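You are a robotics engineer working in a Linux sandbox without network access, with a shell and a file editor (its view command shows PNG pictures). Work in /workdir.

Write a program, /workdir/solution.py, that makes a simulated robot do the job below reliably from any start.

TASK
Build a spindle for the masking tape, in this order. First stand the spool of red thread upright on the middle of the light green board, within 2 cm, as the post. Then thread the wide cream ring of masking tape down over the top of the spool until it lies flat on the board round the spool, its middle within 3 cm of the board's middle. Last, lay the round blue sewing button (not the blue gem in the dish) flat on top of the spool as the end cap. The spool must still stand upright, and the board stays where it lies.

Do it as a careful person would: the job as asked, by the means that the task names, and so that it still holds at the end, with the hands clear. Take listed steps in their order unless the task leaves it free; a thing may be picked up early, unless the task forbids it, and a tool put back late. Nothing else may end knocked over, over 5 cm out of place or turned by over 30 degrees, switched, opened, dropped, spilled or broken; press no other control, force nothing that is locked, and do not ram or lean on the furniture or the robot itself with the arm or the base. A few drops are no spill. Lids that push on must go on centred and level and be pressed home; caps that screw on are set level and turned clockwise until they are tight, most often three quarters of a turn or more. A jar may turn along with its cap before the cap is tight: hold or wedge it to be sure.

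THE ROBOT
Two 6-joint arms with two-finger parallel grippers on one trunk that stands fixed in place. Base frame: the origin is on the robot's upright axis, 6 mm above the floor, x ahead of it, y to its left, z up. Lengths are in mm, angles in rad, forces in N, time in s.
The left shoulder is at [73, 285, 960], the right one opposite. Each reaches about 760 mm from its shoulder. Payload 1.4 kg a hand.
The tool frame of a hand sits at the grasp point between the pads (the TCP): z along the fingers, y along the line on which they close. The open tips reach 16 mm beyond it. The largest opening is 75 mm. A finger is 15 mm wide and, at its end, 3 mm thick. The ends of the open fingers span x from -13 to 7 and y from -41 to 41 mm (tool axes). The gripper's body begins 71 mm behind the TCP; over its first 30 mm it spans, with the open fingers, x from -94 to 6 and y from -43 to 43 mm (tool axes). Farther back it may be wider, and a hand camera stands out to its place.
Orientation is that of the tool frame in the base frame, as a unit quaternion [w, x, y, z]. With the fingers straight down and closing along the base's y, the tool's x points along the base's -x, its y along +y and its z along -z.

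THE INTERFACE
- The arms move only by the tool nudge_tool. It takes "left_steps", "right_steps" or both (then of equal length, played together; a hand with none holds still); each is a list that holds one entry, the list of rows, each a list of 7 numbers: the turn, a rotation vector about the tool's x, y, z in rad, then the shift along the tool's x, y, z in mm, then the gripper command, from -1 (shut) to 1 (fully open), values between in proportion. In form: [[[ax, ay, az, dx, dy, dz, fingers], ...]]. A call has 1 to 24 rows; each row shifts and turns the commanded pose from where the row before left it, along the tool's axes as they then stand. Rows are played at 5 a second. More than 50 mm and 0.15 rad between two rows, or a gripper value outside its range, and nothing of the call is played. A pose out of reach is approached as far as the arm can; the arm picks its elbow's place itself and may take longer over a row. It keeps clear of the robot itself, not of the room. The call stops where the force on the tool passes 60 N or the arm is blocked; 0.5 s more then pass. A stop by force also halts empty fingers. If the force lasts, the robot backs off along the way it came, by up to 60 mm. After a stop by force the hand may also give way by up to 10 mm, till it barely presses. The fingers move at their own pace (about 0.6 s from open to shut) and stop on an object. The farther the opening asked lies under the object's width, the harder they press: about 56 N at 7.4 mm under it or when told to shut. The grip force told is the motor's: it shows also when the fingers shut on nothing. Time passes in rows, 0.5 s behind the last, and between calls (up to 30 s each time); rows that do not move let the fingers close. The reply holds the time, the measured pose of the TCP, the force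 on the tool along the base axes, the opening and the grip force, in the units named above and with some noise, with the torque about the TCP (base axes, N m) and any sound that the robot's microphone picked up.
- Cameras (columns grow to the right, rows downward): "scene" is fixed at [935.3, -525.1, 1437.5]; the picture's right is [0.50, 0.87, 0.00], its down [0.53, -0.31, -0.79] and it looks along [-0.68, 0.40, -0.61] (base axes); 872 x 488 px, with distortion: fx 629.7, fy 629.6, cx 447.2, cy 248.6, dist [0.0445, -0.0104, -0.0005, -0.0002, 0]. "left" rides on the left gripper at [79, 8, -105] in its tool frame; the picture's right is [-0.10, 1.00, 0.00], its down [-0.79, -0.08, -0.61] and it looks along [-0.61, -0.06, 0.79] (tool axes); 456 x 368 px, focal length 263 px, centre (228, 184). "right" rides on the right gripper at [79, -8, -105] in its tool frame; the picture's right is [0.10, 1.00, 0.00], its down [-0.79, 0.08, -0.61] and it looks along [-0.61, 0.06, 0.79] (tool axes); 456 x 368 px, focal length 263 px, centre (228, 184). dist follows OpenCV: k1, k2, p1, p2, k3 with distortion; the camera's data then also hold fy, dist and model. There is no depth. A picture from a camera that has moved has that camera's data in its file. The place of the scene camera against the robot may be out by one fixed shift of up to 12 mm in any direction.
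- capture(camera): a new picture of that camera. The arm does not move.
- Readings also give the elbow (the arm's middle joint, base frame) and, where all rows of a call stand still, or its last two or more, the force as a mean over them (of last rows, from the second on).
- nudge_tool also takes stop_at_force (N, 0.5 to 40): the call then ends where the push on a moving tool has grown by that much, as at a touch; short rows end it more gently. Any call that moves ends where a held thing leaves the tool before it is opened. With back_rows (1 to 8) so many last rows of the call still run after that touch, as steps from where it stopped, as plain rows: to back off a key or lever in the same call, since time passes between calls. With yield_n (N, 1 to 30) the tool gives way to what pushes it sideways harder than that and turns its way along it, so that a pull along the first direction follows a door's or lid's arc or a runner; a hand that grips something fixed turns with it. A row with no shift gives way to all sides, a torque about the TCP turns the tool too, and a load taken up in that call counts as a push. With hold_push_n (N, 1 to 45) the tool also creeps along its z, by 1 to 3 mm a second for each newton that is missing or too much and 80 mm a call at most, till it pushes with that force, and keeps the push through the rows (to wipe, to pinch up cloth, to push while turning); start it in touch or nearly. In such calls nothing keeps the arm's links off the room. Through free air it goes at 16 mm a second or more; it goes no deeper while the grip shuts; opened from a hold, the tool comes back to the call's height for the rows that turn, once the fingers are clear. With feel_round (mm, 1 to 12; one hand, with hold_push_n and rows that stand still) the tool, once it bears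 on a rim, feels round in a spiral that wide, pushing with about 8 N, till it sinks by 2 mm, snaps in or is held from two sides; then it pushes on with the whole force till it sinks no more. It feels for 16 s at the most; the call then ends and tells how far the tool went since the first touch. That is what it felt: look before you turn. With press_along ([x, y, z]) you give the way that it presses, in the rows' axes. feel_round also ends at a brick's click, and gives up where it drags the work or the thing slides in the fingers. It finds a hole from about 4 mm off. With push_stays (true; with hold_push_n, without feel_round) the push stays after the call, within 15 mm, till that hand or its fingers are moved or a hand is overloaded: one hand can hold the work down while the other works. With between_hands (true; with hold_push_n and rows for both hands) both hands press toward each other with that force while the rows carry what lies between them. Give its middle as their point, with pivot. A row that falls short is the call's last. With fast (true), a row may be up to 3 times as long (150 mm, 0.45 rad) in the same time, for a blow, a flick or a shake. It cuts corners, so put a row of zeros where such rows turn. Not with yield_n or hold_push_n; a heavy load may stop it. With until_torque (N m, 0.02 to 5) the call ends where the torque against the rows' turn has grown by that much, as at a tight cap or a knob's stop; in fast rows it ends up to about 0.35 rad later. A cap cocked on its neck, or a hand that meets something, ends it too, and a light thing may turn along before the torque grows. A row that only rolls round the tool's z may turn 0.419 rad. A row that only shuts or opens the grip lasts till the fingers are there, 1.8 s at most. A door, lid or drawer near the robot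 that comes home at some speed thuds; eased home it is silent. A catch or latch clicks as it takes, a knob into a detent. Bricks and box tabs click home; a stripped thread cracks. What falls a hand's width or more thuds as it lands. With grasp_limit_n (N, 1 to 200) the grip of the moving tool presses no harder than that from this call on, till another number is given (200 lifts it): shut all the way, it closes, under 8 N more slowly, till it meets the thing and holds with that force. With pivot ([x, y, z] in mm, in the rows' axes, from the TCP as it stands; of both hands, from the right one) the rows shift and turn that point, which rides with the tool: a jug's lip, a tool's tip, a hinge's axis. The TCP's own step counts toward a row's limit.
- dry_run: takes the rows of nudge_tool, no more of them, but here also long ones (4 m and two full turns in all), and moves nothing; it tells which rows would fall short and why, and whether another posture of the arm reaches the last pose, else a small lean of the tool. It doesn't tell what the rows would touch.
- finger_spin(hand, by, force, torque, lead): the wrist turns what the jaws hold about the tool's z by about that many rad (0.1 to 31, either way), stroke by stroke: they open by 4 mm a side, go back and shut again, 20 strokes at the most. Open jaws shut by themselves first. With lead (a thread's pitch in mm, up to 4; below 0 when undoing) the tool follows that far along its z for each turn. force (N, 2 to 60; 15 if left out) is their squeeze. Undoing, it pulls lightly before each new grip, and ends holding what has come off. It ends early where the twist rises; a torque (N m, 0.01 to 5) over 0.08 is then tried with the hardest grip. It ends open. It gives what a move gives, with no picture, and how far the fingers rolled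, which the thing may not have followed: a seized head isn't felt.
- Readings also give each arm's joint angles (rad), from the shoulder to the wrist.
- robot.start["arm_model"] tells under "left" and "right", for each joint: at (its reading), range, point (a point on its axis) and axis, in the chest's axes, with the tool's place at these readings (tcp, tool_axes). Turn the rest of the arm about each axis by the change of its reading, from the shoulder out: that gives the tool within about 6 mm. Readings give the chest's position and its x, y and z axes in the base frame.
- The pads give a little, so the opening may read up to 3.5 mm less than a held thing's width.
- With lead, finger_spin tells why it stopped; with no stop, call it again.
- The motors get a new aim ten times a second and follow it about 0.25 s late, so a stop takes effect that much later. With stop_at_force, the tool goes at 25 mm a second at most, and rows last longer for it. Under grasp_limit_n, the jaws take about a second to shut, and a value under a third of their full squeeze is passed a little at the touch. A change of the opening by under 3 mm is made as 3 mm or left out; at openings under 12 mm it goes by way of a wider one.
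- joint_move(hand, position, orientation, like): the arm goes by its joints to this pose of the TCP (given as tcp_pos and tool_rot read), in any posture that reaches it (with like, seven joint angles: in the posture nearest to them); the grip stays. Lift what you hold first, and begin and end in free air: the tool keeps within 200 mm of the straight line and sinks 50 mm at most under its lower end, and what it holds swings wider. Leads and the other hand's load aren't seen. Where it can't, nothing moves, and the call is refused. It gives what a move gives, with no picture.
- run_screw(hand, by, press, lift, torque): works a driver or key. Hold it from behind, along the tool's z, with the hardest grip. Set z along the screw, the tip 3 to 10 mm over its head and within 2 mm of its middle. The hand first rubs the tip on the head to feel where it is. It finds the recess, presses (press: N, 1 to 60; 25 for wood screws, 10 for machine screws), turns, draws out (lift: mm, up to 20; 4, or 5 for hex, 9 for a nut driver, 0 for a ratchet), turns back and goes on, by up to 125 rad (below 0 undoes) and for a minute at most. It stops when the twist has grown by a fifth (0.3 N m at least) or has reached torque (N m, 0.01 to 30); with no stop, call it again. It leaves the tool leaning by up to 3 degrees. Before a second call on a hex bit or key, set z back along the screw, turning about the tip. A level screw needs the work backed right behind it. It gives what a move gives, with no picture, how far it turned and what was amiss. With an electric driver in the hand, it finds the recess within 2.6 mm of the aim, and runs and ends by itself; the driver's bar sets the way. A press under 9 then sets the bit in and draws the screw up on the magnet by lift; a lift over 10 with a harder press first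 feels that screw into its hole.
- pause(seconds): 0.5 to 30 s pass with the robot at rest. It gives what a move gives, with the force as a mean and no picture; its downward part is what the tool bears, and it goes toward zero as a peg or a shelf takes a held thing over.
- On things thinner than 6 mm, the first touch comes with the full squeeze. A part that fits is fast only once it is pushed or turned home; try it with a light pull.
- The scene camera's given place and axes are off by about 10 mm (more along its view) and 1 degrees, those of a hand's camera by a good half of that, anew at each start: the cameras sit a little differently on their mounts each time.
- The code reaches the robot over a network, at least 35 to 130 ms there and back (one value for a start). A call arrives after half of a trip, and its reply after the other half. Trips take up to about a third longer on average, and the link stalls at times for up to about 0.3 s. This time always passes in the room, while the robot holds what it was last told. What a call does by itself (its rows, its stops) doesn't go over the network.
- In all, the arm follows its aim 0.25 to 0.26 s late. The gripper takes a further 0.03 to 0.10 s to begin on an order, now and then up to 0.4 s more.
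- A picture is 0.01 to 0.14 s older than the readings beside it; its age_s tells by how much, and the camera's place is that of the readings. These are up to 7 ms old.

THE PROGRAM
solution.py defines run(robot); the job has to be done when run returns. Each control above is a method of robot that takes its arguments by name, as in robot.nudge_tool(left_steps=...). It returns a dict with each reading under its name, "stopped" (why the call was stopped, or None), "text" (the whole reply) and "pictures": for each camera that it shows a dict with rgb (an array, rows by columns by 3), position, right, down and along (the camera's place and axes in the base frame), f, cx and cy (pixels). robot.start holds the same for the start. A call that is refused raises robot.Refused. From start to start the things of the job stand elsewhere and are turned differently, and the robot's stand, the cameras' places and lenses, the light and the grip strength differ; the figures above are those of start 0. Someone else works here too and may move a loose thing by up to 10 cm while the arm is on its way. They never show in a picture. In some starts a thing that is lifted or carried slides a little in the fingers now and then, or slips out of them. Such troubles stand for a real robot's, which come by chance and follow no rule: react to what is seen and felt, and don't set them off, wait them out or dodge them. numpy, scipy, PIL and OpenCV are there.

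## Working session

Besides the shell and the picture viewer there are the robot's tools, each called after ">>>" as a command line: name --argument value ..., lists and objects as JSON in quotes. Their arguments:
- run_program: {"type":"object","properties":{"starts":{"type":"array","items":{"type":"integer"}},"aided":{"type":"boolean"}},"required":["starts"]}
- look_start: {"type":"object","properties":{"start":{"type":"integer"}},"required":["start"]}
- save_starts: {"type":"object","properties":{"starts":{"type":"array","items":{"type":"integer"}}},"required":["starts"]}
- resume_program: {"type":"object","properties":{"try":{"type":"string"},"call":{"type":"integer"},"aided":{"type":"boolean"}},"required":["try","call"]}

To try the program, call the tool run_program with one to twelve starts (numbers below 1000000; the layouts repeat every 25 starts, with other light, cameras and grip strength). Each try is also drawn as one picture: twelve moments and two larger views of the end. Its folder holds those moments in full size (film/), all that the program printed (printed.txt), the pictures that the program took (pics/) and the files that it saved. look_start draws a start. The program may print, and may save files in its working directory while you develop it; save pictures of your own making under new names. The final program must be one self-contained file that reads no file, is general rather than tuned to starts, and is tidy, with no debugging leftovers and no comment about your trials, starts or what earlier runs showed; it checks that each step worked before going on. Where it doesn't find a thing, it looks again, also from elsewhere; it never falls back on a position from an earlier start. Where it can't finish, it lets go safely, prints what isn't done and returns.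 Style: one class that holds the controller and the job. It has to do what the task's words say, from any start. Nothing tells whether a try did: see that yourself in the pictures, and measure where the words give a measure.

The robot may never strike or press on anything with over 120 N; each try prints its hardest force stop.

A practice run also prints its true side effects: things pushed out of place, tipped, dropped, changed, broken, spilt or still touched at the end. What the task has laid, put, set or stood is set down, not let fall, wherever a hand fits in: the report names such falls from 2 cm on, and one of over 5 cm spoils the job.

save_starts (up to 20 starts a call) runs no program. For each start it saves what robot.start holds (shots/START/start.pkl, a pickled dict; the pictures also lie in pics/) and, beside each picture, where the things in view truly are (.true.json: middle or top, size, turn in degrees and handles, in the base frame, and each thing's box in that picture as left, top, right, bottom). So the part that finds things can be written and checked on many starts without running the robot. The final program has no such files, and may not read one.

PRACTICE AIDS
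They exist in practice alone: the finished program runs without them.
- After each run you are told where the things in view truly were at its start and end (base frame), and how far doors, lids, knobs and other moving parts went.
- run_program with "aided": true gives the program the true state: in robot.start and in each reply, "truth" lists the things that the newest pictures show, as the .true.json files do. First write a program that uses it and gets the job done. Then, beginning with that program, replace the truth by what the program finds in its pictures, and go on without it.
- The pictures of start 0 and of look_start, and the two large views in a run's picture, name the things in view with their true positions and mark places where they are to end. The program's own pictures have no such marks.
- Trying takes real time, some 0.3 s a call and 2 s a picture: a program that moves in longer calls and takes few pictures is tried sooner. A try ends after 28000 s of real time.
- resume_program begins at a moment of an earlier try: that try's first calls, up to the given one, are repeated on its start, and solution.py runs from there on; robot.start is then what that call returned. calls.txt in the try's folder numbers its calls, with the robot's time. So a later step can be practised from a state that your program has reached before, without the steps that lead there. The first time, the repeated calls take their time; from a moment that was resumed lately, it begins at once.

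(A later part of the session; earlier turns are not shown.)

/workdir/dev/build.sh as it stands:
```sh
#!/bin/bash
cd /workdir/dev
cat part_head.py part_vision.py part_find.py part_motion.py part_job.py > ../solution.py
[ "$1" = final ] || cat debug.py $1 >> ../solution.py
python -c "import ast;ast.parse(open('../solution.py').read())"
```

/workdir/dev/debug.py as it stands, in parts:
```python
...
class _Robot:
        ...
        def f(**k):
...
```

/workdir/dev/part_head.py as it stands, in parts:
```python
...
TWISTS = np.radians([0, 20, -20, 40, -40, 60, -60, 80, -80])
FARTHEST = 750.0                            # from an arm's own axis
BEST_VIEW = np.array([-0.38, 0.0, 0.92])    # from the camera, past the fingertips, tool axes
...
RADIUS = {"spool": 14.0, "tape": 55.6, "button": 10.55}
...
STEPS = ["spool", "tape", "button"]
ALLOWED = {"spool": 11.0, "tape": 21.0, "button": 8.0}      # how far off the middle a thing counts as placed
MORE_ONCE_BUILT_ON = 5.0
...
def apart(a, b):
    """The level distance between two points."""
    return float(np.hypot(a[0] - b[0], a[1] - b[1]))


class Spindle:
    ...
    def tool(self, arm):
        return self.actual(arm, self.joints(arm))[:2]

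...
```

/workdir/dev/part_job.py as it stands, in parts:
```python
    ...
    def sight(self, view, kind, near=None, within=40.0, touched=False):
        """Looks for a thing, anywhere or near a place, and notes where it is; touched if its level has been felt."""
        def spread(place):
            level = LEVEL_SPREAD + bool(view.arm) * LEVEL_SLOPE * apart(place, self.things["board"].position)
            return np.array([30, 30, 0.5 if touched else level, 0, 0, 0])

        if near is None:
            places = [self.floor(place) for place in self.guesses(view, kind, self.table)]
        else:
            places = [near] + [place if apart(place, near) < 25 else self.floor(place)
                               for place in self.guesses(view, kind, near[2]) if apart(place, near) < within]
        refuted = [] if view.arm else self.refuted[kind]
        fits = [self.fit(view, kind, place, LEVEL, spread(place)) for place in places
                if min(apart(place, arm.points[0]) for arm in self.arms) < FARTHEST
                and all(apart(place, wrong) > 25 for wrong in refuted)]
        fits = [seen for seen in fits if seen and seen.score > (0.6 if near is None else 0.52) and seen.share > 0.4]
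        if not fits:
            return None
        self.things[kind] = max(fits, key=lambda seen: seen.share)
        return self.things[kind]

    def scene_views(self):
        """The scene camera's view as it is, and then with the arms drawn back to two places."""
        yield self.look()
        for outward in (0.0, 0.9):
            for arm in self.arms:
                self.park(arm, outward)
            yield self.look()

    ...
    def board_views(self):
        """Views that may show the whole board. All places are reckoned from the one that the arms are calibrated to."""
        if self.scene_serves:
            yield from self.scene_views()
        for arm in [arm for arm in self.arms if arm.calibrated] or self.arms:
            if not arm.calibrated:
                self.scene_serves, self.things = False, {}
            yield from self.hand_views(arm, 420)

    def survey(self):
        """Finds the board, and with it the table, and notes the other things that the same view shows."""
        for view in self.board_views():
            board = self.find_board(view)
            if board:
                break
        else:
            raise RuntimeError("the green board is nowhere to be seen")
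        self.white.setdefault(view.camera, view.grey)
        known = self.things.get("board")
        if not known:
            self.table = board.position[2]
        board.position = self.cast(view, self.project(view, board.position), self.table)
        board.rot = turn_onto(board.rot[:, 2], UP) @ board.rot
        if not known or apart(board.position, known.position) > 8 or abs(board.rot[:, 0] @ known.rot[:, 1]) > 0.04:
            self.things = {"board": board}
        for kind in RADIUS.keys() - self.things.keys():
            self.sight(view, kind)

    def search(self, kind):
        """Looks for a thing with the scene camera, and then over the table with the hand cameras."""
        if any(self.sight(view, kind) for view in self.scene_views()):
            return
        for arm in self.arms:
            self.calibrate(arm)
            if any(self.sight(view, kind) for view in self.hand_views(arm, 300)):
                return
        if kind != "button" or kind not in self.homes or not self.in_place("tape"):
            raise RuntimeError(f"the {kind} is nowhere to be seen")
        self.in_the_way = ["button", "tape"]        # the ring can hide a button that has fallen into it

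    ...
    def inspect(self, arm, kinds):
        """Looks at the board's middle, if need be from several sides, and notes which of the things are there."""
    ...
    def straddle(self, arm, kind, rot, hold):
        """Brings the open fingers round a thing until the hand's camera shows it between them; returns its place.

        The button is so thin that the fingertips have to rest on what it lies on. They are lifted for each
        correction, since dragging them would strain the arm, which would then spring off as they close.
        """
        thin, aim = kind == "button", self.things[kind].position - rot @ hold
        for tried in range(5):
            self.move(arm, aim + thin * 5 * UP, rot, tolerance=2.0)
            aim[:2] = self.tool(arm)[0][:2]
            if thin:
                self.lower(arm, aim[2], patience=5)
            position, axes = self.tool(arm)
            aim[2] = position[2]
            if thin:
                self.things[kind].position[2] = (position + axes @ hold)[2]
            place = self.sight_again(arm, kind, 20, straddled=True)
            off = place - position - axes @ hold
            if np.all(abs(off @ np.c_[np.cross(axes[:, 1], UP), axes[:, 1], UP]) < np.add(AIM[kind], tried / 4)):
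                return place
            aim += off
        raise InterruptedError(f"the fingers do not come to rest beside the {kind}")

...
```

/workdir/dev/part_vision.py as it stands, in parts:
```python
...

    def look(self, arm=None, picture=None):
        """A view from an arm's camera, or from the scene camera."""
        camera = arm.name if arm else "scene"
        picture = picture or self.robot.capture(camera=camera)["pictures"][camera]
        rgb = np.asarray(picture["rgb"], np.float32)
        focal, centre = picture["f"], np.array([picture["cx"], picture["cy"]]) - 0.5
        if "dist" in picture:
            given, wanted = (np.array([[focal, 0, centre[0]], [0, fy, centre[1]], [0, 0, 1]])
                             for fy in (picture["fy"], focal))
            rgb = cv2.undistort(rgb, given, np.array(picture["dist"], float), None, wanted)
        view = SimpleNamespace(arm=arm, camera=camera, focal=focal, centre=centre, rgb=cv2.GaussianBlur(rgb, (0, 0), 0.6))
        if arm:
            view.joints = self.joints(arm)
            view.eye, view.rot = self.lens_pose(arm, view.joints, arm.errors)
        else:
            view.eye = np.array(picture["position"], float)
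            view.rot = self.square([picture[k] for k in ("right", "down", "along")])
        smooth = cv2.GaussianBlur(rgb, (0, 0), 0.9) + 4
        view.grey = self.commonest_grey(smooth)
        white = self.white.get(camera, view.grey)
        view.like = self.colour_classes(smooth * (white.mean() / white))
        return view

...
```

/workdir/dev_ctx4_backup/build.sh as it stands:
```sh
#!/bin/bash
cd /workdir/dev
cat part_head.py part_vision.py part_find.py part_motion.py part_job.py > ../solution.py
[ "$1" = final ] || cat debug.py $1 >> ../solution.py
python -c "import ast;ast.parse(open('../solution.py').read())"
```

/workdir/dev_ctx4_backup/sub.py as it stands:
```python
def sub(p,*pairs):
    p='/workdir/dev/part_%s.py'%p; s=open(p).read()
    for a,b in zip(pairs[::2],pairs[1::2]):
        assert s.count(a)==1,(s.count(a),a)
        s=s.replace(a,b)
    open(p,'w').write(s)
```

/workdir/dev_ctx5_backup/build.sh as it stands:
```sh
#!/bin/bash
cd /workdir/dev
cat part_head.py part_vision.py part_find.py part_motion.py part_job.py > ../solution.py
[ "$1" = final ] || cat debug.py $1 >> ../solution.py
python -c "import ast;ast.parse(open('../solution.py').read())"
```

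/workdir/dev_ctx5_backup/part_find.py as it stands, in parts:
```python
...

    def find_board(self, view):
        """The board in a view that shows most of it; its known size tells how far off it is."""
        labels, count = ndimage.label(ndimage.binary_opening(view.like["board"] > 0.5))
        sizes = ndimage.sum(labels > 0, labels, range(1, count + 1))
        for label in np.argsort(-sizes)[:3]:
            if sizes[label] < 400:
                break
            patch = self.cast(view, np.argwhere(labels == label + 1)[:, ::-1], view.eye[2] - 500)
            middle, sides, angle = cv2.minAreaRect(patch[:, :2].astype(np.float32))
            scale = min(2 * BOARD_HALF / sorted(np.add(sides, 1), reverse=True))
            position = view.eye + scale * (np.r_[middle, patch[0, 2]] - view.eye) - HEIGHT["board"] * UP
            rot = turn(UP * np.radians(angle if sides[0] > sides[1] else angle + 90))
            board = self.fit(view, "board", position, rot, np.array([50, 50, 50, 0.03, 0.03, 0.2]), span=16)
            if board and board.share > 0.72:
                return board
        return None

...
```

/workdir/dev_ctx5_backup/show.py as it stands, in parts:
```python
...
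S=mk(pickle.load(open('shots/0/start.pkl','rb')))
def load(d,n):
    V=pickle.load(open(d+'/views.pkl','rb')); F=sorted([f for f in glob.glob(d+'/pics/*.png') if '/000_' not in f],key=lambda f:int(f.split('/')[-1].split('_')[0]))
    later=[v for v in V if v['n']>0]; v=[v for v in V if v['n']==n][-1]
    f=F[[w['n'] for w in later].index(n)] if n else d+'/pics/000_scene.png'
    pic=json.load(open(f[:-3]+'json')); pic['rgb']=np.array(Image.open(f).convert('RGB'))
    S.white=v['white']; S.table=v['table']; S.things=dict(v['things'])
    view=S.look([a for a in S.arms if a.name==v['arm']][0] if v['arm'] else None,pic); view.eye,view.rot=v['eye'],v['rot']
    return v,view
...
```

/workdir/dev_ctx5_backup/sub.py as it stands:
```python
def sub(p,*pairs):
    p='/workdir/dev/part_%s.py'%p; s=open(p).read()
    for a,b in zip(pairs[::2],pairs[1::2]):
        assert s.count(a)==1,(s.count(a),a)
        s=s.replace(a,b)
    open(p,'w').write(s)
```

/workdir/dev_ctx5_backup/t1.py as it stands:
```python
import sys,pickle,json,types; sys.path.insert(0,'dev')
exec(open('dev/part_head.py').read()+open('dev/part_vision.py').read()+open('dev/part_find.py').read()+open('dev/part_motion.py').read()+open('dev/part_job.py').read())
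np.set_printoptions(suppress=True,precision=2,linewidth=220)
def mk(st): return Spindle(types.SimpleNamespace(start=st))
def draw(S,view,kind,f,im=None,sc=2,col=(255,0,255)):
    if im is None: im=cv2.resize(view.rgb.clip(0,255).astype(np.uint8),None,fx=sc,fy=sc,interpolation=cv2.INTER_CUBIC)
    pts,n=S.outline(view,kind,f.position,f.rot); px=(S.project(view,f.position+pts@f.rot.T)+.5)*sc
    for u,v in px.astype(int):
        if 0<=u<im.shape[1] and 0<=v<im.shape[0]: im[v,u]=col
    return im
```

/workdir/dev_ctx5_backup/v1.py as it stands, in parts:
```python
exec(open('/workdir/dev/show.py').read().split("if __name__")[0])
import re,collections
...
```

```bash
cd /workdir; cat dev/show.py
```

```text
# show.py rundir [cols] n n n...   -> /tmp/m.png
exec(open('/workdir/dev/t1.py').read())
import glob
from PIL import Image,ImageDraw
S=mk(pickle.load(open('shots/0/start.pkl','rb')))
def load(d,n):
    V=pickle.load(open(d+'/views.pkl','rb')); F=sorted([f for f in glob.glob(d+'/pics/*.png') if '/000_' not in f],key=lambda f:int(f.split('/')[-1].split('_')[0]))
    later=[v for v in V if v['n']>0]; v=[v for v in V if v['n']==n][-1]
    f=F[[w['n'] for w in later].index(n)] if n else d+'/pics/000_scene.png'
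    pic=json.load(open(f[:-3]+'json')); pic['rgb']=np.array(Image.open(f).convert('RGB'))
    S.white=v['white']; S.table=v['table']; S.things=dict(v['things'])
    view=S.look([a for a in S.arms if a.name==v['arm']][0] if v['arm'] else None,pic); view.eye,view.rot=v['eye'],v['rot']
    return v,view
if __name__=='__main__':
    cols=int(sys.argv[1]); tiles=[]
    for a in sys.argv[2:]:
        if not a.isdigit(): d=a; continue
        v,view=load(d,int(a)); sc=1 if cols>2 else 2
        im=cv2.resize(view.rgb.clip(0,255).astype(np.uint8),None,fx=sc,fy=sc,interpolation=cv2.INTER_CUBIC)
        for k,f in v.get('fits',[]):
            if f and f.score>.4: draw(S,view,k,f,im,sc,(255,0,255) if f.score>.6 else (255,255,0))
        im=Image.fromarray(im); im.thumbnail((456*sc,368*sc)); ImageDraw.Draw(im).text((3,3),d[-12:]+' '+a,fill=(255,255,0)); tiles.append(im)
    w,h=456*sc,368*sc; W=Image.new('RGB',(w*cols,h*((len(tiles)+cols-1)//cols)))
    for i,t in enumerate(tiles): W.paste(t,(w*(i%cols),h*(i//cols)))
    W.save('/tmp/m.png')
```

```bash
cd /workdir; cat > /tmp/e.py <<'EOF'
exec(open('/workdir/dev/sub.py').read())
sub('vision','def look(self, arm=None, picture=None):','def look(self, arm=None):','picture = picture or self.robot','picture = self.robot',
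'''        view = SimpleNamespace(arm=arm, camera=camera, focal=focal, centre=centre, rgb=cv2.GaussianBlur(rgb, (0, 0), 0.6))
''','''        view = SimpleNamespace(arm=arm, camera=camera, focal=focal, centre=centre)
''',
'''        smooth = cv2.GaussianBlur(rgb, (0, 0), 0.9) + 4
''','''        view.rgb = cv2.GaussianBlur(rgb, (0, 0), 0.6)
        smooth = cv2.GaussianBlur(rgb, (0, 0), 0.9) + 4
''')
sub('head','"button": 8.0}      #','"button": 12.0}     #')
s=open('/workdir/dev/show.py').read()
s=s.replace("    view=S.look([a for a in S.arms if a.name==v['arm']][0] if v['arm'] else None,pic);","    S.robot.capture=lambda camera:{'pictures':{camera:pic}}\n    view=S.look([a for a in S.arms if a.name==v['arm']][0] if v['arm'] else None);")
open('/workdir/dev/show.py','w').write(s)
EOF
python /tmp/e.py; dev/build.sh; python dev/show.py 3 runs/026_start1081 44 47 58 && echo ok
```

```text
ok
```

>>> run_program --starts '[2006,2009,2014,2008,2004,2002,2031,2034,2039,2033,2003,2007]' --aided true

```text
start 2006: the program ran to its end; ended at 173 s after 124 calls; force stops 0; side effects: none; picture: runs/027_start2006/film.png
truly, at the start (base frame, mm): thread spool middle [722.0, -231.0, 804.0], turned 46.0 degrees; small green backdrop board middle [597.0, 115.0, 785.0], turned -105.0 degrees; masking tape middle [601.0, -281.0, 795.0], turned -166.0 degrees; button middle [618.0, 353.0, 785.0], turned -150.0 degrees
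truly, at the end (base frame, mm): thread spool middle [597.0, 116.0, 808.0], turned 97.0 degrees; small green backdrop board middle [597.0, 115.0, 785.0], turned -105.0 degrees; masking tape middle [598.0, 124.0, 799.0], turned -131.0 degrees; button middle [599.0, 115.0, 832.0], turned -174.0 degrees
truly, parts that move: rubber roll turns from 0 (shut) to 360 (open) degrees: 0 at the start, 0 to 0 on the way, 0 at the end; kitchen scale tare button slides from 0 (shut) to 2 (open) mm: -0 at the start, -0 to -0 on the way, -0 at the end
The spindle is built.
calls 124 real 190

start 2009: the program ran to its end; ended at 155 s after 114 calls; force stops 0; side effects: none; picture: runs/027_start2009/film.png
truly, at the start (base frame, mm): thread spool middle [653.0, -268.0, 803.0], turned 5.0 degrees; small green backdrop board middle [567.0, 23.0, 784.0], turned -107.0 degrees; masking tape middle [517.0, -294.0, 794.0], turned -69.0 degrees; button middle [674.0, 244.0, 783.0], turned 136.0 degrees
truly, at the end (base frame, mm): thread spool middle [569.0, 23.0, 807.0], turned 35.0 degrees; small green backdrop board middle [567.0, 23.0, 784.0], turned -107.0 degrees; masking tape middle [567.0, 28.0, 798.0], turned -39.0 degrees; button middle [570.0, 22.0, 830.0], turned 112.0 degrees
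truly, parts that move: rubber roll turns from 0 (shut) to 360 (open) degrees: 0 at the start, 0 to 0 on the way, 0 at the end; kitchen scale tare button slides from 0 (shut) to 2 (open) mm: -0 at the start, -0 to -0 on the way, -0 at the end
The spindle is built.
calls 114 real 174

start 2014: the program ran to its end; ended at 174 s after 133 calls; force stops 0; side effects: none; picture: runs/027_start2014/film.png
truly, at the start (base frame, mm): thread spool middle [717.0, -208.0, 809.0], turned 16.0 degrees; small green backdrop board middle [551.0, 56.0, 790.0], turned 101.0 degrees; masking tape middle [551.0, -229.0, 800.0], turned -108.0 degrees; button middle [496.0, 271.0, 790.0], turned 17.0 degrees
truly, at the end (base frame, mm): thread spool middle [554.0, 56.0, 813.0], turned 42.0 degrees; small green backdrop board middle [551.0, 56.0, 790.0], turned 101.0 degrees; masking tape middle [557.0, 65.0, 804.0], turned -79.0 degrees; button middle [556.0, 55.0, 837.0], turned 0.0 degrees
truly, parts that move: kitchen scale tare button slides from 0 (shut) to 2 (open) mm: -0 at the start, -0 to -0 on the way, -0 at the end; rubber roll turns from 0 (shut) to 360 (open) degrees: 0 at the start, 0 to 0 on the way, 0 at the end
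Trying again: the button is not where it was
The spindle is built.
calls 133 real 195

start 2008: the program ran to its end; ended at 159 s after 122 calls; force stops 0; side effects: none; picture: runs/027_start2008/film.png
truly, at the start (base frame, mm): thread spool middle [618.0, -230.0, 795.0], turned -49.0 degrees; small green backdrop board middle [514.0, -8.0, 776.0], turned 94.0 degrees; masking tape middle [542.0, -402.0, 786.0], turned 58.0 degrees; button middle [403.0, 117.0, 776.0], turned -114.0 degrees; spoon middle [696.0, -51.0, 783.0], turned -86.0 degrees
truly, at the end (base frame, mm): thread spool middle [517.0, -7.0, 799.0], turned -24.0 degrees; small green backdrop board middle [514.0, -8.0, 776.0], turned 94.0 degrees; masking tape middle [519.0, 2.0, 790.0], turned 113.0 degrees; button middle [518.0, -8.0, 823.0], turned -125.0 degrees
truly, parts that move: rubber roll turns from 0 (shut) to 360 (open) degrees: 0 at the start, 0 to 0 on the way, 0 at the end
Trying again: the tape slipped out of the fingers
The spindle is built.
calls 122 real 184

start 2004: the program ran to its end; ended at 293 s after 213 calls; force stops 0; side effects: none; picture: runs/027_start2004/film.png
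truly, at the start (base frame, mm): thread spool middle [705.0, -81.0, 792.0], turned 138.0 degrees; small green backdrop board middle [450.0, 51.0, 773.0], turned 125.0 degrees; masking tape middle [529.0, -316.0, 783.0], turned 89.0 degrees; button middle [384.0, 384.0, 773.0], turned 158.0 degrees; spoon middle [658.0, 70.0, 780.0], turned -76.0 degrees; soaking bowl middle [705.0, 246.0, 800.0], turned -84.0 degrees
truly, at the end (base frame, mm): thread spool middle [709.0, -80.0, 792.0], turned 136.0 degrees; small green backdrop board middle [450.0, 51.0, 773.0], turned 125.0 degrees; masking tape middle [587.0, -343.0, 783.0], turned 102.0 degrees; button middle [384.0, 384.0, 773.0], turned 158.0 degrees; soaking bowl middle [705.0, 246.0, 800.0], turned -84.0 degrees
truly, parts that move: rubber roll turns from 0 (shut) to 360 (open) degrees: 0 at the start, 0 to 0 on the way, 0 at the end; kitchen scale tare button slides from 0 (shut) to 2 (open) mm: -0 at the start, -0 to -0 on the way, -0 at the end; power key cover slides from 0 (shut) to 1 (open) mm: -0 at the start, -0 to -0 on the way, -0 at the end
Trying again: the tape is not where it was
Trying again: the fingers do not come to rest beside the button
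Not placed: spool, tape, button (the spool is out of reach).
calls 213 real 318

start 2002: the program ran to its end; ended at 143 s after 108 calls; force stops 0; side effects: none; picture: runs/027_start2002/film.png
truly, at the start (base frame, mm): thread spool middle [617.0, -294.0, 798.0], turned -37.0 degrees; small green backdrop board middle [474.0, -9.0, 779.0], turned 82.0 degrees; masking tape middle [445.0, -300.0, 789.0], turned 155.0 degrees; button middle [445.0, 248.0, 778.0], turned 151.0 degrees; spoon middle [618.0, -87.0, 785.0], turned -87.0 degrees
truly, at the end (base frame, mm): thread spool middle [477.0, -5.0, 802.0], turned -4.0 degrees; small green backdrop board middle [474.0, -9.0, 779.0], turned 82.0 degrees; masking tape middle [477.0, 1.0, 793.0], turned -168.0 degrees; button middle [477.0, -6.0, 825.0], turned 123.0 degrees; spoon middle [618.0, -87.0, 785.0], turned -87.0 degrees
truly, parts that move: kitchen scale tare button slides from 0 (shut) to 2 (open) mm: -0 at the start, -0 to -0 on the way, -0 at the end; rubber roll turns from 0 (shut) to 360 (open) degrees: 0 at the start, 0 to 0 on the way, 0 at the end
The spindle is built.
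calls 108 real 166

start 2031: the program ran to its end; ended at 230 s after 181 calls; force stops 0; side effects: none; picture: runs/027_start2031/film.png
truly, at the start (base frame, mm): thread spool middle [722.0, -231.0, 804.0], turned 46.0 degrees; small green backdrop board middle [597.0, 115.0, 785.0], turned -105.0 degrees; masking tape middle [601.0, -281.0, 795.0], turned -166.0 degrees; button middle [618.0, 353.0, 785.0], turned -150.0 degrees
truly, at the end (base frame, mm): thread spool middle [592.0, 111.0, 808.0], turned 96.0 degrees; small green backdrop board middle [597.0, 115.0, 785.0], turned -105.0 degrees; masking tape middle [591.0, 118.0, 799.0], turned -128.0 degrees; button middle [596.0, 110.0, 832.0], turned -172.0 degrees
truly, parts that move: rubber roll turns from 0 (shut) to 360 (open) degrees: 0 at the start, 0 to 0 on the way, 0 at the end; kitchen scale tare button slides from 0 (shut) to 2 (open) mm: -0 at the start, -0 to -0 on the way, -0 at the end
Trying again: the button is not where it was
Trying again: the fingers missed the button
The spindle is built.
calls 181 real 261

start 2034: the program ran to its end; ended at 199 s after 154 calls; force stops 0; side effects: none; picture: runs/027_start2034/film.png
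truly, at the start (base frame, mm): thread spool middle [653.0, -268.0, 803.0], turned 5.0 degrees; small green backdrop board middle [567.0, 23.0, 784.0], turned -107.0 degrees; masking tape middle [517.0, -294.0, 794.0], turned -69.0 degrees; button middle [674.0, 244.0, 783.0], turned 136.0 degrees
truly, at the end (base frame, mm): thread spool middle [570.0, 25.0, 807.0], turned 35.0 degrees; small green backdrop board middle [567.0, 23.0, 784.0], turned -107.0 degrees; masking tape middle [575.0, 33.0, 798.0], turned -30.0 degrees; button middle [572.0, 23.0, 830.0], turned 114.0 degrees
truly, parts that move: rubber roll turns from 0 (shut) to 360 (open) degrees: 0 at the start, 0 to 0 on the way, 0 at the end; kitchen scale tare button slides from 0 (shut) to 2 (open) mm: -0 at the start, -0 to -0 on the way, -0 at the end
Trying again: the fingers missed the button
The spindle is built.
calls 154 real 215

start 2039: the program ran to its end; ended at 186 s after 146 calls; force stops 0; side effects: none; picture: runs/027_start2039/film.png
truly, at the start (base frame, mm): thread spool middle [717.0, -208.0, 809.0], turned 16.0 degrees; small green backdrop board middle [551.0, 56.0, 790.0], turned 101.0 degrees; masking tape middle [551.0, -229.0, 800.0], turned -108.0 degrees; button middle [496.0, 271.0, 790.0], turned 17.0 degrees
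truly, at the end (base frame, mm): thread spool middle [554.0, 58.0, 813.0], turned 45.0 degrees; small green backdrop board middle [551.0, 56.0, 790.0], turned 101.0 degrees; masking tape middle [554.0, 66.0, 804.0], turned -78.0 degrees; button middle [556.0, 57.0, 837.0], turned -13.0 degrees
truly, parts that move: rubber roll turns from 0 (shut) to 360 (open) degrees: 0 at the start, 0 to 0 on the way, 0 at the end; kitchen scale tare button slides from 0 (shut) to 2 (open) mm: -0 at the start, -0 to -0 on the way, -0 at the end
Trying again: the button is not where it was
The spindle is built.
calls 146 real 209

start 2033: the program ran to its end; ended at 145 s after 116 calls; force stops 0; side effects: none; picture: runs/027_start2033/film.png
truly, at the start (base frame, mm): thread spool middle [619.0, -229.0, 795.0], turned -49.0 degrees; small green backdrop board middle [514.0, -8.0, 776.0], turned 94.0 degrees; masking tape middle [542.0, -402.0, 786.0], turned 58.0 degrees; button middle [403.0, 117.0, 776.0], turned -114.0 degrees
truly, at the end (base frame, mm): thread spool middle [515.0, -8.0, 799.0], turned -25.0 degrees; small green backdrop board middle [514.0, -8.0, 776.0], turned 94.0 degrees; masking tape middle [517.0, -1.0, 790.0], turned 96.0 degrees; button middle [516.0, -7.0, 823.0], turned -93.0 degrees
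truly, parts that move: kitchen scale tare button slides from 0 (shut) to 2 (open) mm: -0 at the start, -0 to -0 on the way, -0 at the end; rubber roll turns from 0 (shut) to 360 (open) degrees: 0 at the start, 0 to 0 on the way, 0 at the end
Trying again: the tape is not where it was
The spindle is built.
calls 116 real 171

start 2003: the program ran to its end; ended at 171 s after 129 calls; force stops 0; side effects: none; picture: runs/027_start2003/film.png
truly, at the start (base frame, mm): thread spool middle [669.0, -220.0, 804.0], turned 30.0 degrees; small green backdrop board middle [582.0, 36.0, 784.0], turned -121.0 degrees; masking tape middle [551.0, -293.0, 795.0], turned 41.0 degrees; button middle [517.0, 297.0, 784.0], turned 70.0 degrees
truly, at the end (base frame, mm): thread spool middle [586.0, 37.0, 808.0], turned 56.0 degrees; small green backdrop board middle [582.0, 36.0, 784.0], turned -121.0 degrees; masking tape middle [587.0, 47.0, 799.0], turned 76.0 degrees; button middle [589.0, 36.0, 831.0], turned 48.0 degrees
truly, parts that move: rubber roll turns from 0 (shut) to 360 (open) degrees: 0 at the start, 0 to 0 on the way, 0 at the end; kitchen scale tare button slides from 0 (shut) to 2 (open) mm: -0 at the start, -0 to -0 on the way, -0 at the end
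The spindle is built.
calls 129 real 190

start 2007: the program ran to its end; ended at 183 s after 137 calls; force stops 0; side effects: none; picture: runs/027_start2007/film.png
truly, at the start (base frame, mm): thread spool middle [632.0, -377.0, 806.0], turned -156.0 degrees; small green backdrop board middle [557.0, -24.0, 787.0], turned -96.0 degrees; masking tape middle [503.0, -264.0, 797.0], turned -1.0 degrees; button middle [573.0, 251.0, 787.0], turned -108.0 degrees
truly, at the end (base frame, mm): thread spool middle [560.0, -23.0, 810.0], turned -119.0 degrees; small green backdrop board middle [557.0, -24.0, 787.0], turned -96.0 degrees; masking tape middle [559.0, -16.0, 801.0], turned 29.0 degrees; button middle [560.0, -24.0, 834.0], turned -136.0 degrees
truly, parts that move: kitchen scale tare button slides from 0 (shut) to 2 (open) mm: -0 at the start, -0 to -0 on the way, -0 at the end; rubber roll turns from 0 (shut) to 360 (open) degrees: 0 at the start, 0 to 0 on the way, 0 at the end
The spindle is built.
calls 137 real 208
```

```bash
cd /workdir; cut -c1-200 runs/027_start2004/trace.txt | sed -n '/work_on(button/,$p' | grep "work_on(\|XX\|plan(\|!!\|grip(\|lower\|sight(\|search\|put_aside" | cut -c1-175 | head -80; grep -m3 "look -> " runs/027_start2004/trace.txt | tail -1
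```

```text
#77 t101 work_on(button)
  #77 plan(button, [400.1 384.1 797.9], [470.2 62.7 845.3]) -> (left, 0.14, 1.00) 
    #92 sight(view92, spool, [466.3 60.2 801.9]) -> <[469.0 61.5 802.0] tilt 0.0 s0.85/0.85> 
    #92 sight(view92, tape, [469.0 61.5 802.0]) -> <[468.2 69.6 802.9] tilt 0.0 s0.98/0.98> 
#92 t119 work_on(button)
  #92 plan(button, [400.1 384.1 797.9], [469.0 61.5 845.0]) -> (left, 0.07, 1.00) 
    #95 sight(view95, button, [400.1 384.1 797.9], 140, touched=False) -> <[395.6 393.8 797.7] tilt 0.0 s1.00/1.00> 
    #97 sight(view97, button, [395.6 393.8 797.7], 140, touched=False) -> <[394.5 393.1 797.8] tilt 0.0 s1.00/1.00> 
    #103 lower(left, 814.18, patience=5) -> None calls 4 at [392.8 392.6 815.2] F [-2.7, -0.9, 0.4] lag [0.000 0.001 -0.003 -0.005 -0.000 -0.001]
    #104 sight(view104, button, [394.5 393.1 798.9], 140, touched=True) -> <[394.3 391.9 798.9] tilt 0.0 s1.00/1.00> 
    #110 lower(left, 815.23, patience=5) -> None calls 5 at [397.3 393.1 815.4] F [-2.0, -0.4, 0.5] lag [0.002 0.002 -0.003 -0.002 -0.000 0.001]
    #111 sight(view111, button, [394.3 391.9 799.0], 140, touched=True) -> <[394.1 391.8 799.0] tilt 0.0 s1.00/1.00> 
    #117 lower(left, 815.37, patience=5) -> None calls 4 at [390.6 391.6 815.2] F [-2.7, -0.2, -0.5] lag [0.001 0.001 -0.004 -0.003 -0.000 -0.001]
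    #118 sight(view118, button, [394.1 391.8 798.8], 140, touched=True) -> <[394.1 392.0 798.8] tilt 0.0 s1.00/1.00> 
    #125 lower(left, 815.18, patience=5) -> None calls 5 at [399.3 393.6 815.4] F [-2.7, -0.9, 1.0] lag [0.001 0.002 -0.003 -0.002 -0.000 -0.001]
    #126 sight(view126, button, [394.1 392.0 799.0], 140, touched=True) -> <[394.4 392.2 799.0] tilt 0.0 s1.00/1.00> 
    #133 lower(left, 815.38, patience=5) -> None calls 4 at [390.6 391.6 815.4] F [-2.5, -0.3, 0.5] lag [0.002 0.002 -0.004 -0.003 -0.000 0.001]
    #134 sight(view134, button, [394.4 392.2 799.0], 140, touched=True) -> <[394.4 392.4 799.0] tilt 0.0 s1.00/1.00> 
    XX #134 pick InterruptedError('the fingers do not come to rest beside the button')
    #137 sight(view137, button) -> <[400.1 384.1 797.9] tilt 0.0 s1.00/1.00> 
    #137 sight(view137, tape) -> <[467.6 61.8 797.0] tilt 0.0 s0.90/0.45> 
    #137 sight(view137, spool) -> <[468.2 52.7 798.0] tilt 0.0 s0.81/0.64> 
#137 t164 work_on(spool)
  #137 plan(spool, [468.2 52.7 798.0], [1111.3 -171.8 801.9]) -> None 
  #137 plan(spool, [468.2 52.7 798.0], [724.4 -64.6 777.8]) -> None 
  #137 plan(spool, [468.2 52.7 798.0], [1002.2 -113.9 801.9]) -> None 
  #137 plan(spool, [468.2 52.7 798.0], [991.9 -203.3 801.9]) -> None 
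  #137 plan(spool, [468.2 52.7 798.0], [1230.7 -140.3 801.9]) -> None 
  #137 plan(spool, [468.2 52.7 798.0], [1220.4 -229.7 801.9]) -> None 
#137 t164 work_on(tape)
  #137 plan(tape, [467.6 61.8 797.0], [614.1 -328.5 794.9]) -> (right, 0.24, -1.00) 
    #141 sight(view141, tape, [467.6 61.8 797.0], 140, touched=False) -> <[466.3 70.9 801.9] tilt 0.0 s0.99/0.99> 
    #143 sight(view143, tape, [466.3 70.9 801.9], 140, touched=False) -> <[465.3 72.5 801.3] tilt 0.0 s0.98/0.94> 
    #148 sight(view148, tape, [465.3 72.5 801.3], 140, touched=False) -> <[464.4 72.5 800.1] tilt 0.0 s0.78/0.60> 
    #149 grip(right, 35.00) -> 18.70 
  #151 t193 put_aside(right, [614.1 -328.5 794.9])
    #160 lower(right, 816.18) -> None calls 4 at [607.6 -282.7 816.6] F [-5.6, 0.3, 0.4] lag [-0.000 0.000 0.000 -0.008 0.002 -0.001]
#162 t210 work_on(spool)
  #162 plan(spool, [468.2 52.7 798.0], [724.4 -64.6 777.8]) -> (right, 0.84, 1.00) 
    #166 sight(view166, spool, [468.2 52.7 798.0], 140, touched=False) -> <[468.7 63.5 804.0] tilt 0.0 s0.93/0.93> 
    #168 sight(view168, spool, [468.7 63.5 804.0], 140, touched=False) -> <[464.1 62.7 802.4] tilt 0.0 s0.93/0.93> 
    #171 sight(view171, spool, [464.1 62.7 802.4], 140, touched=False) -> <[470.9 67.3 794.4] tilt 0.0 s0.85/0.69> 
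    #174 sight(view174, spool, [470.9 67.3 794.4], 140, touched=False) -> <[470.4 65.8 796.5] tilt 0.0 s0.94/0.90> 
    #175 grip(right, 22.00) -> 25.90 
  #177 t231 put_aside(right, [724.4 -64.6 777.8])
    #188 lower(right, 807.42) -> None calls 4 at [732.9 -61.7 811.7] F [0.8, -0.6, -0.1] lag [0.000 0.003 -0.005 -0.001 0.004 0.001]
#190 t248 work_on(spool)
  #190 plan(spool, [724.4 -64.6 777.8], [1111.3 -171.8 801.9]) -> None 
  #190 plan(spool, [724.4 -64.6 777.8], [1002.2 -113.9 801.9]) -> None 
  #190 plan(spool, [724.4 -64.6 777.8], [991.9 -203.3 801.9]) -> None 
  #190 plan(spool, [724.4 -64.6 777.8], [1230.7 -140.3 801.9]) -> None 
  #190 plan(spool, [724.4 -64.6 777.8], [1220.4 -229.7 801.9]) -> None 
#190 t248 search(spool)
  #191 sight(view191, spool) -> None 
  #194 sight(view194, spool) -> None 
  #197 sight(view197, spool) -> None 
  #201 sight(view201, spool) -> None 
  #204 sight(view204, spool) -> None 
  #206 sight(view206, spool) -> None 
  #208 sight(view208, spool) -> None 
  #210 sight(view210, spool) -> None 
  #212 sight(view212, spool) -> <[730.7 -67.7 796.2] tilt 0.0 s0.87/0.87> 
#212 t289 work_on(spool)
  #212 plan(spool, [730.7 -67.7 796.2], [1111.3 -171.8 801.9]) -> None 
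  #212 plan(spool, [730.7 -67.7 796.2], [1002.2 -113.9 801.9]) -> None 
  #212 plan(spool, [730.7 -67.7 796.2], [991.9 -203.3 801.9]) -> None 
  #212 plan(spool, [730.7 -67.7 796.2], [1230.7 -140.3 801.9]) -> None 
  #212 plan(spool, [730.7 -67.7 796.2], [1220.4 -229.7 801.9]) -> None 
  XX #212 work_on RuntimeError('the spool is out of reach')
    #6 look -> view6 spool[721.3 -71.8 797.4] t0 tape[545.3 -306.8 797.4] t0 button[400.3 393.2 798.2] t0
```

```bash
cd /workdir; grep "#137 fit board" runs/027_start2004/trace.txt; python dev/show.py 1 runs/027_start2004 137; sed -n '/#97 sight/,/#134 sight/p' runs/027_start2004/trace.txt | cut -c1-150 | grep -v "look\|sight"; sed -n '/^98 /,/^133 /p' runs/027_start2004/moves.txt | cut -c1-60
```

```text
    #137 fit board -> <[564.5 -506.7 372.4] tilt 3.1 s0.10/0.10> 
    #137 fit board -> <[2128.6 -1607.9 -272.9] tilt 7.2 s0.86/0.86> 
      #98 settle(left, [392.9 392.6 850.1], R(p4.0), 4) -> None calls 0 err [-0.027 0.220 -0.495]
    #98 move(left, [392.9 392.6 850.1], R(p4.0), tolerance=4) -> None calls 1 err [-0.027 0.220 -0.495]
      #99 settle(left, [394.9 393.2 819.2], R(p4.0), 2.00) -> None calls 0 err [-0.848 -0.237 -1.307]
    #99 move(left, [394.9 393.2 819.2], R(p4.0), tolerance=2.00) -> None calls 1 err [-0.848 -0.237 -1.307]
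      #100 move(left, [394.0 392.9 813.2], R(p3.6), pace=4) -> None calls 1 err [-0.813 0.480 1.451]
    #103 lower(left, 814.18, patience=5) -> None calls 4 at [392.8 392.6 815.2] F [-2.7, -0.9, 0.4] lag [0.000 0.001 -0.003 -0.005 -0.000 -0.001]
      #105 settle(left, [396.1 392.3 820.2], R(p4.0), 2.00) -> None calls 0 err [0.007 0.457 -0.206]
    #105 move(left, [396.1 392.3 820.2], R(p4.0), tolerance=2.00) -> None calls 1 err [0.007 0.457 -0.206]
      #106 move(left, [396.1 392.8 814.2], R(p3.6), pace=4) -> None calls 1 err [4.0 0.3 3.6]
    #110 lower(left, 815.23, patience=5) -> None calls 5 at [397.3 393.1 815.4] F [-2.0, -0.4, 0.5] lag [0.002 0.002 -0.003 -0.002 -0.000 0.001]
      #113 settle(left, [393.2 391.5 820.4], R(p4.0), 2.00) -> None calls 1 err [-1.967 -0.167 0.688]
    #113 move(left, [393.2 391.5 820.4], R(p4.0), tolerance=2.00) -> None calls 2 err [-1.967 -0.167 0.688]
      #114 move(left, [391.2 391.3 814.4], R(p3.6), pace=4) -> None calls 1 err [0.109 -0.626 0.758]
    #117 lower(left, 815.37, patience=5) -> None calls 4 at [390.6 391.6 815.2] F [-2.7, -0.2, -0.5] lag [0.001 0.001 -0.004 -0.003 -0.000 -0.001]
      #120 settle(left, [395.2 391.9 820.2], R(p4.0), 2.00) -> None calls 1 err [0.606 0.292 0.413]
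    #120 move(left, [395.2 391.9 820.2], R(p4.0), tolerance=2.00) -> None calls 2 err [0.606 0.292 0.413]
      #121 move(left, [395.8 392.2 814.2], R(p3.8), pace=4) -> None calls 1 err [4.3 0.7 2.1]
    #125 lower(left, 815.18, patience=5) -> None calls 5 at [399.3 393.6 815.4] F [-2.7, -0.9, 1.0] lag [0.001 0.002 -0.003 -0.002 -0.000 -0.001]
      #129 settle(left, [391.0 390.7 820.4], R(p4.0), 2.00) -> None calls 2 err [-1.477 -0.769 0.447]
    #129 move(left, [391.0 390.7 820.4], R(p4.0), tolerance=2.00) -> None calls 3 err [-1.477 -0.769 0.447]
      #130 move(left, [389.5 390.0 814.4], R(p3.5), pace=4) -> None calls 1 err [2.136 0.529 0.899]
    #133 lower(left, 815.38, patience=5) -> None calls 4 at [390.6 391.6 815.4] F [-2.5, -0.3, 0.5] lag [0.002 0.002 -0.004 -0.003 -0.000 0.001]
98 t128.1 left 4 g0.07 [380.7, 390.3, 822.9] w 40.1 ff 0.1 F
99 t129.9 left 6 g0.07 [382.5, 390.8, 791.3] w 40.1 ff 0.0 F
100 t131.0 left 3 g0.07 [381.5, 390.7, 787.8] w 40.1 ff 0.2 
101 t132.0 left 2 g0.07 [381.6, 390.5, 787.6] w 40.1 ff 0.0 
102 t133.0 left 2 g0.07 [381.6, 390.6, 787.3] w 40.1 ff 0.0 
103 t133.9 left 2 g0.07 [380.7, 390.4, 788.4] w 40.1 ff 0.0 
105 t135.2 left 3 g0.07 [384.2, 389.9, 793.0] w 40.1 ff 0.0 
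106 t136.3 left 3 g0.07 [387.9, 390.5, 791.0] w 40.1 ff 0.1 
107 t137.3 left 2 g0.07 [385.9, 390.0, 788.6] w 40.1 ff 0.2 
108 t138.3 left 2 g0.07 [385.8, 390.3, 788.2] w 40.1 ff 0.0 
109 t139.2 left 2 g0.07 [385.8, 390.0, 787.9] w 40.1 ff 0.0 
110 t140.2 left 2 g0.07 [385.5, 390.7, 788.4] w 39.8 ff 0.0 
112 t141.4 left 3 g0.07 [379.2, 388.2, 794.4] w 40.1 ff 0.0 
113 t142.4 left 2 g0.07 [379.1, 388.5, 794.3] w 40.1 ff 0.0 
114 t143.6 left 3 g0.07 [379.2, 388.3, 788.4] w 40.1 ff 0.0 
115 t144.5 left 2 g0.07 [379.4, 388.3, 787.7] w 40.1 ff 0.0 
116 t145.5 left 2 g0.07 [379.3, 389.0, 787.5] w 40.1 ff 0.1 
117 t146.4 left 2 g0.07 [378.6, 389.2, 788.4] w 40.1 ff 0.0 
119 t147.7 left 3 g0.07 [381.5, 388.5, 791.9] w 40.1 ff 0.1 
120 t148.7 left 2 g0.07 [383.8, 389.5, 793.8] w 40.1 ff 0.1 
121 t149.9 left 3 g0.07 [387.9, 390.4, 789.6] w 40.1 ff 0.0 
122 t150.9 left 2 g0.07 [387.5, 390.5, 788.2] w 40.1 ff 0.0 
123 t151.9 left 2 g0.07 [387.4, 390.8, 788.2] w 40.1 ff 0.0 
124 t152.8 left 2 g0.07 [387.2, 390.5, 788.0] w 39.8 ff 0.1 
125 t153.8 left 2 g0.07 [387.1, 391.4, 789.0] w 40.1 ff 0.1 
127 t155.0 left 3 g0.07 [376.4, 387.5, 792.8] w 40.1 ff 0.0 
128 t156.0 left 2 g0.07 [375.0, 386.9, 792.9] w 40.1 ff 0.0 
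129 t157.0 left 2 g0.07 [377.9, 387.4, 794.0] w 40.1 ff 0.0 
130 t158.1 left 3 g0.07 [379.0, 387.9, 787.9] w 40.1 ff 0.0 
131 t159.1 left 2 g0.07 [379.0, 388.2, 787.8] w 40.1 ff 0.1 
132 t160.0 left 2 g0.07 [379.1, 388.1, 787.5] w 40.1 ff 0.0 
133 t161.0 left 2 g0.07 [378.5, 389.0, 788.4] w 40.1 ff 0.2 
```

View /tmp/m.png

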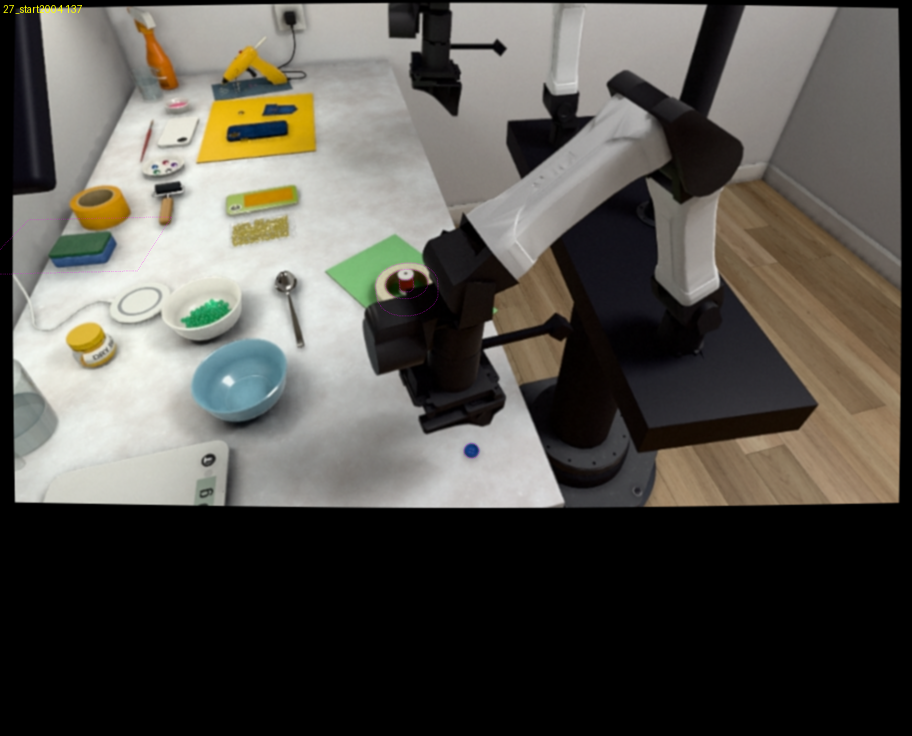

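```bash
cd /workdir; cat > dev/z4.py <<'EOF'
import glob,re,sys,numpy as np
A=lambda s:np.array(s.split(),float)
X=[];first=[];N=[];G=[]
for d in sorted(sum([glob.glob('runs/%s_*'%g) for g in sys.argv[1:]],[])):
    seq=None
    for l in open(d+'/trace.txt'):
        m=re.search(r'pick\((\w+), (\w+), (.*?),',l)
        if m and '#' in l and '=' not in l: seq=[] if m[2]=='button' else None; arm=m[1]; pitch=float(m[3])
        if seq is None: continue
        m=re.search(r' move\(\w+, \[(.*?)\].*tolerance=2.00.*err \[(.*?)\]',l)
        if m: seq.append(dict(aim=A(m[1]),hover=A(m[1])+A(m[2])))
        m=re.search(r'lower\(.*patience.* at \[(.*?)\]',l)
        if m: seq[-1]['fin']=A(m[1])
        m=re.search(r'sight\(.*True\) -> <\[(.*?)\]',l)
        if m: seq[-1]['b']=A(m[1])
        m=re.search(r'grip\(.*-> (.*)|XX',l)
        if m:
            seq=[s for s in seq if 'b' in s]
            if seq:
                u=seq[0]['aim'][:2]-[60,300 if arm=='left' else -300]; u/=np.linalg.norm(u); p=lambda v:v[:2]@u
                first.append((pitch,p(seq[0]['fin']-seq[0]['aim']))); N.append(len(seq))
                for a,b in zip(seq,seq[1:]): X.append((p(b['fin']-b['aim']),p(a['fin']-a['hover']),p(a['hover']-a['aim']),p(b['aim']-a['fin']),pitch,1,p(b['b']-a['b'])))
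                if not m[1] or abs(float(m[1])-21)>1.5: G.append((d[5:],arm,pitch,m[1],len(seq),round(p(seq[-1]['b']-seq[-1]['fin']),1)))
            seq=None
X=np.array(X); first=np.array(first); print(len(X),np.bincount(N),'std',X[:,0].std(),'sight change',X[:,6].std())
for cols in ([5],[1,5],[1,2,5],[1,2,3,5],[1,2,3,4,5],[3,5],[4,5]):
    c=np.linalg.lstsq(X[:,cols],X[:,0],rcond=None)[0]; print(cols,c.round(2),(X[:,0]-X[:,cols]@c).std().round(2))
for g in (0,.3,.5,.7,1): print(g,np.sqrt(np.mean((X[:,0]-g*X[:,1])**2)).round(2),np.mean(abs(X[:,0]-g*X[:,1]-X[:,6])<2.1).round(2))
for lo,hi in((0,.2),(.2,.4),(.4,.6),(.6,1)): f=first[(first[:,0]>=lo)&(first[:,0]<hi),1]; print(lo,len(f),f.mean().round(1),f.std().round(1))
for g in G: print(g)
EOF
python dev/z4.py '01[6789]' '02*'
```

```text
88 [ 0 35 32 16  4  3] std 1.6786458927134593 sight change 1.1550322105429467
[5] [1.25] 1.68
[1, 5] [0.01 1.25] 1.68
[1, 2, 5] [-0.02 -0.32  1.3 ] 1.64
[1, 2, 3, 5] [0.5  0.02 0.21 1.21] 1.53
[1, 2, 3, 4, 5] [0.49 0.01 0.21 0.13 1.17] 1.53
[3, 5] [0.1  1.58] 1.61
[4, 5] [0.56 1.05] 1.68
0 2.1 0.67
0.3 1.91 0.73
0.5 1.9 0.7
0.7 1.96 0.67
1 2.21 0.62
0 29 -0.2 1.6
0.2 29 1.4 1.6
0.4 23 1.9 1.3
0.6 9 1.9 1.3
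('016_start84', 'left', 0.63, '0.00 ', 3, np.float64(-0.0))
('017_start60', 'left', 0.1, '0.00 ', 1, np.float64(-1.6))
('018_start75', 'left', 0.07, '23.40 ', 2, np.float64(2.2))
('018_start76', 'left', 0.24, '23.20 ', 2, np.float64(1.5))
('018_start76', 'left', 0.24, '25.00 ', 2, np.float64(0.8))
('018_start78', 'left', 0.77, '0.00 ', 3, np.float64(-0.2))
('018_start83', 'right', 0.38, '0.00 ', 2, np.float64(3.0))
('018_start85', 'left', 0.1, None, 5, np.float64(-2.5))
('026_start1033', 'right', 0.38, '0.00 ', 2, np.float64(4.3))
('027_start2004', 'left', 0.07, None, 5, np.float64(3.9))
('027_start2031', 'left', 0.8, '0.00 ', 2, np.float64(3.3))
('027_start2034', 'left', 0.63, '0.00 ', 1, np.float64(2.2))
```

```bash
cd /workdir; cat > /tmp/e.py <<'EOF'
exec(open('/workdir/dev/sub.py').read())
sub('find',
'''        """The board in a view that shows most of it; its known size tells how far off it is."""
''','''        """The board in a view that shows most of it.

        Its known size tells how far off it is. By that, a smaller green thing seems out of reach or under the table.
        """
''',
'''        for label in np.argsort(-sizes)[:3]:''','''        for label in np.argsort(-sizes)[:4]:''',
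'''            if board and board.share > 0.72:
''','''            if board and board.share > 0.72 and self.nearby(board.position) and board.position[2] > self.table - 60:
''',
'''    def find_board(self, view):''','''    def nearby(self, place):
        return any(np.linalg.norm(place - arm.points[0]) < FARTHEST for arm in self.arms)

    def find_board(self, view):''')
sub('head',"FARTHEST = 750.0                            # from an arm's own axis","FARTHEST = 780.0                            # from an arm's base; things beyond that are not of the job")
sub('job',
'''                if min(apart(place, arm.points[0]) for arm in self.arms) < FARTHEST
                and all(apart(place, wrong) > 25 for wrong in refuted)]''','''                if self.nearby(place) and all(apart(place, wrong) > 25 for wrong in refuted)]''',
'''                self.scene_serves, self.things = False, {}
''','''                self.scene_serves, self.table, self.things = False, -np.inf, {}
''',
'''and notes the other things that the same view shows."""''','''and notes the untouched things that the same view shows."""''',
'''        for kind in RADIUS.keys() - self.things.keys():
''','''        for kind in RADIUS.keys() - self.things.keys() - self.homes.keys():
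''',
'''        """Looks for a thing with the scene camera, and then over the table with the hand cameras."""
        if any(self.sight(view, kind) for view in self.scene_views()):
''','''        """Looks for a thing: closely at the spindle if it can be there, then with the scene and the hand cameras."""
        if kind in self.homes:
            lost = [each for each in STEPS if each in self.homes and each not in self.things]
            self.inspect(next(arm for arm in self.arms if arm.calibrated), lost)
        if kind in self.things or any(self.sight(view, kind) for view in self.scene_views()):
''',
'''            aim[:2] = self.tool(arm)[0][:2]
''','''            hover = self.tool(arm)[0]
''',
'''            aim[2] = position[2]
''','',
'''            aim += off
''','''            aim = position + off + (hover - position) * [0.35, 0.35, 0]
''')
EOF
python /tmp/e.py; dev/build.sh; awk 'length>120{print FILENAME": "FNR}' dev/part_*.py; python dev/z1.py | tail -8; cat > dev/z5.py <<'EOF'
# spread of repeated scene-camera board fits within runs
import glob,re,sys,numpy as np,pickle
exec(''.join(open('/workdir/dev/part_%s.py'%p).read() for p in 'head vision find motion job'.split()))
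R=[]
for d in sorted(glob.glob('runs/01[6-9]_*')+glob.glob('runs/0[2-9]*')):
    for v in pickle.load(open(d+'/views.pkl','rb')):
        if v['arm'] or 'board' not in v['things']: continue
        for k,f in v.get('fits',[]):
            if k=='board' and f and f.share>.72:
                b=v['things']['board']; R.append((round(apart(f.position,b.position),1),round(abs(f.rot[:,0]@b.rot[:,1]),3),round(f.share,2),d[5:],v['n']))
print(len(R)); [print(*r) for r in sorted(R)[-8:]]; print(); [print(*r) for r in sorted(R,key=lambda r:r[1])[-4:]]
EOF
python dev/z5.py
```

```text
shots/1007 7 ['board 0.80', 'button missed (scene)']
shots/1011 11 ['board 0.81']
shots/1033 8 ['tape err [-7.  4.] s0.63']
shots/1053 3 ['board 0.74', 'tape missed (scene)']
shots/1062 12 ['off [  0. -36.  27.]']
shots/1075 0 ['button missed (scene)']
shots/1081 6 ['spool missed (scene)']
230
2.8 0.002 0.95 018_start78 287
2.8 0.003 0.94 018_start78 317
2.8 0.003 0.94 018_start78 347
2.8 0.003 0.95 018_start78 413
3.2 0.002 0.84 026_start1081 81
44.0 0.004 0.98 017_start54 98
66.8 0.0 0.99 017_start54 55
685.5 0.749 0.86 027_start2004 137

1.8 0.012 0.88 018_start77 66
2.1 0.012 0.78 018_start77 429
2.1 0.013 0.79 018_start77 541
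685.5 0.749 0.86 027_start2004 137Traceback (most recent call last):
  File "<string>", line 499, in send
AttributeError: 'types.SimpleNamespace' object has no attribute 'nudge_tool'

During handling of the above exception, another exception occurred:

Traceback (most recent call last):
  File "/workdir/dev/z1.py", line 15, in <module>
    try: S.survey()
         ~~~~~~~~^^
  File "<string>", line 731, in survey
  File "<string>", line 727, in board_views
  File "<string>", line 718, in hand_views
  File "<string>", line 672, in view_from
  File "<string>", line 615, in travel
  File "<string>", line 549, in follow
  File "<string>", line 533, in command
  File "<string>", line 500, in send
AttributeError: 'types.SimpleNamespace' object has no attribute 'Refused'
```

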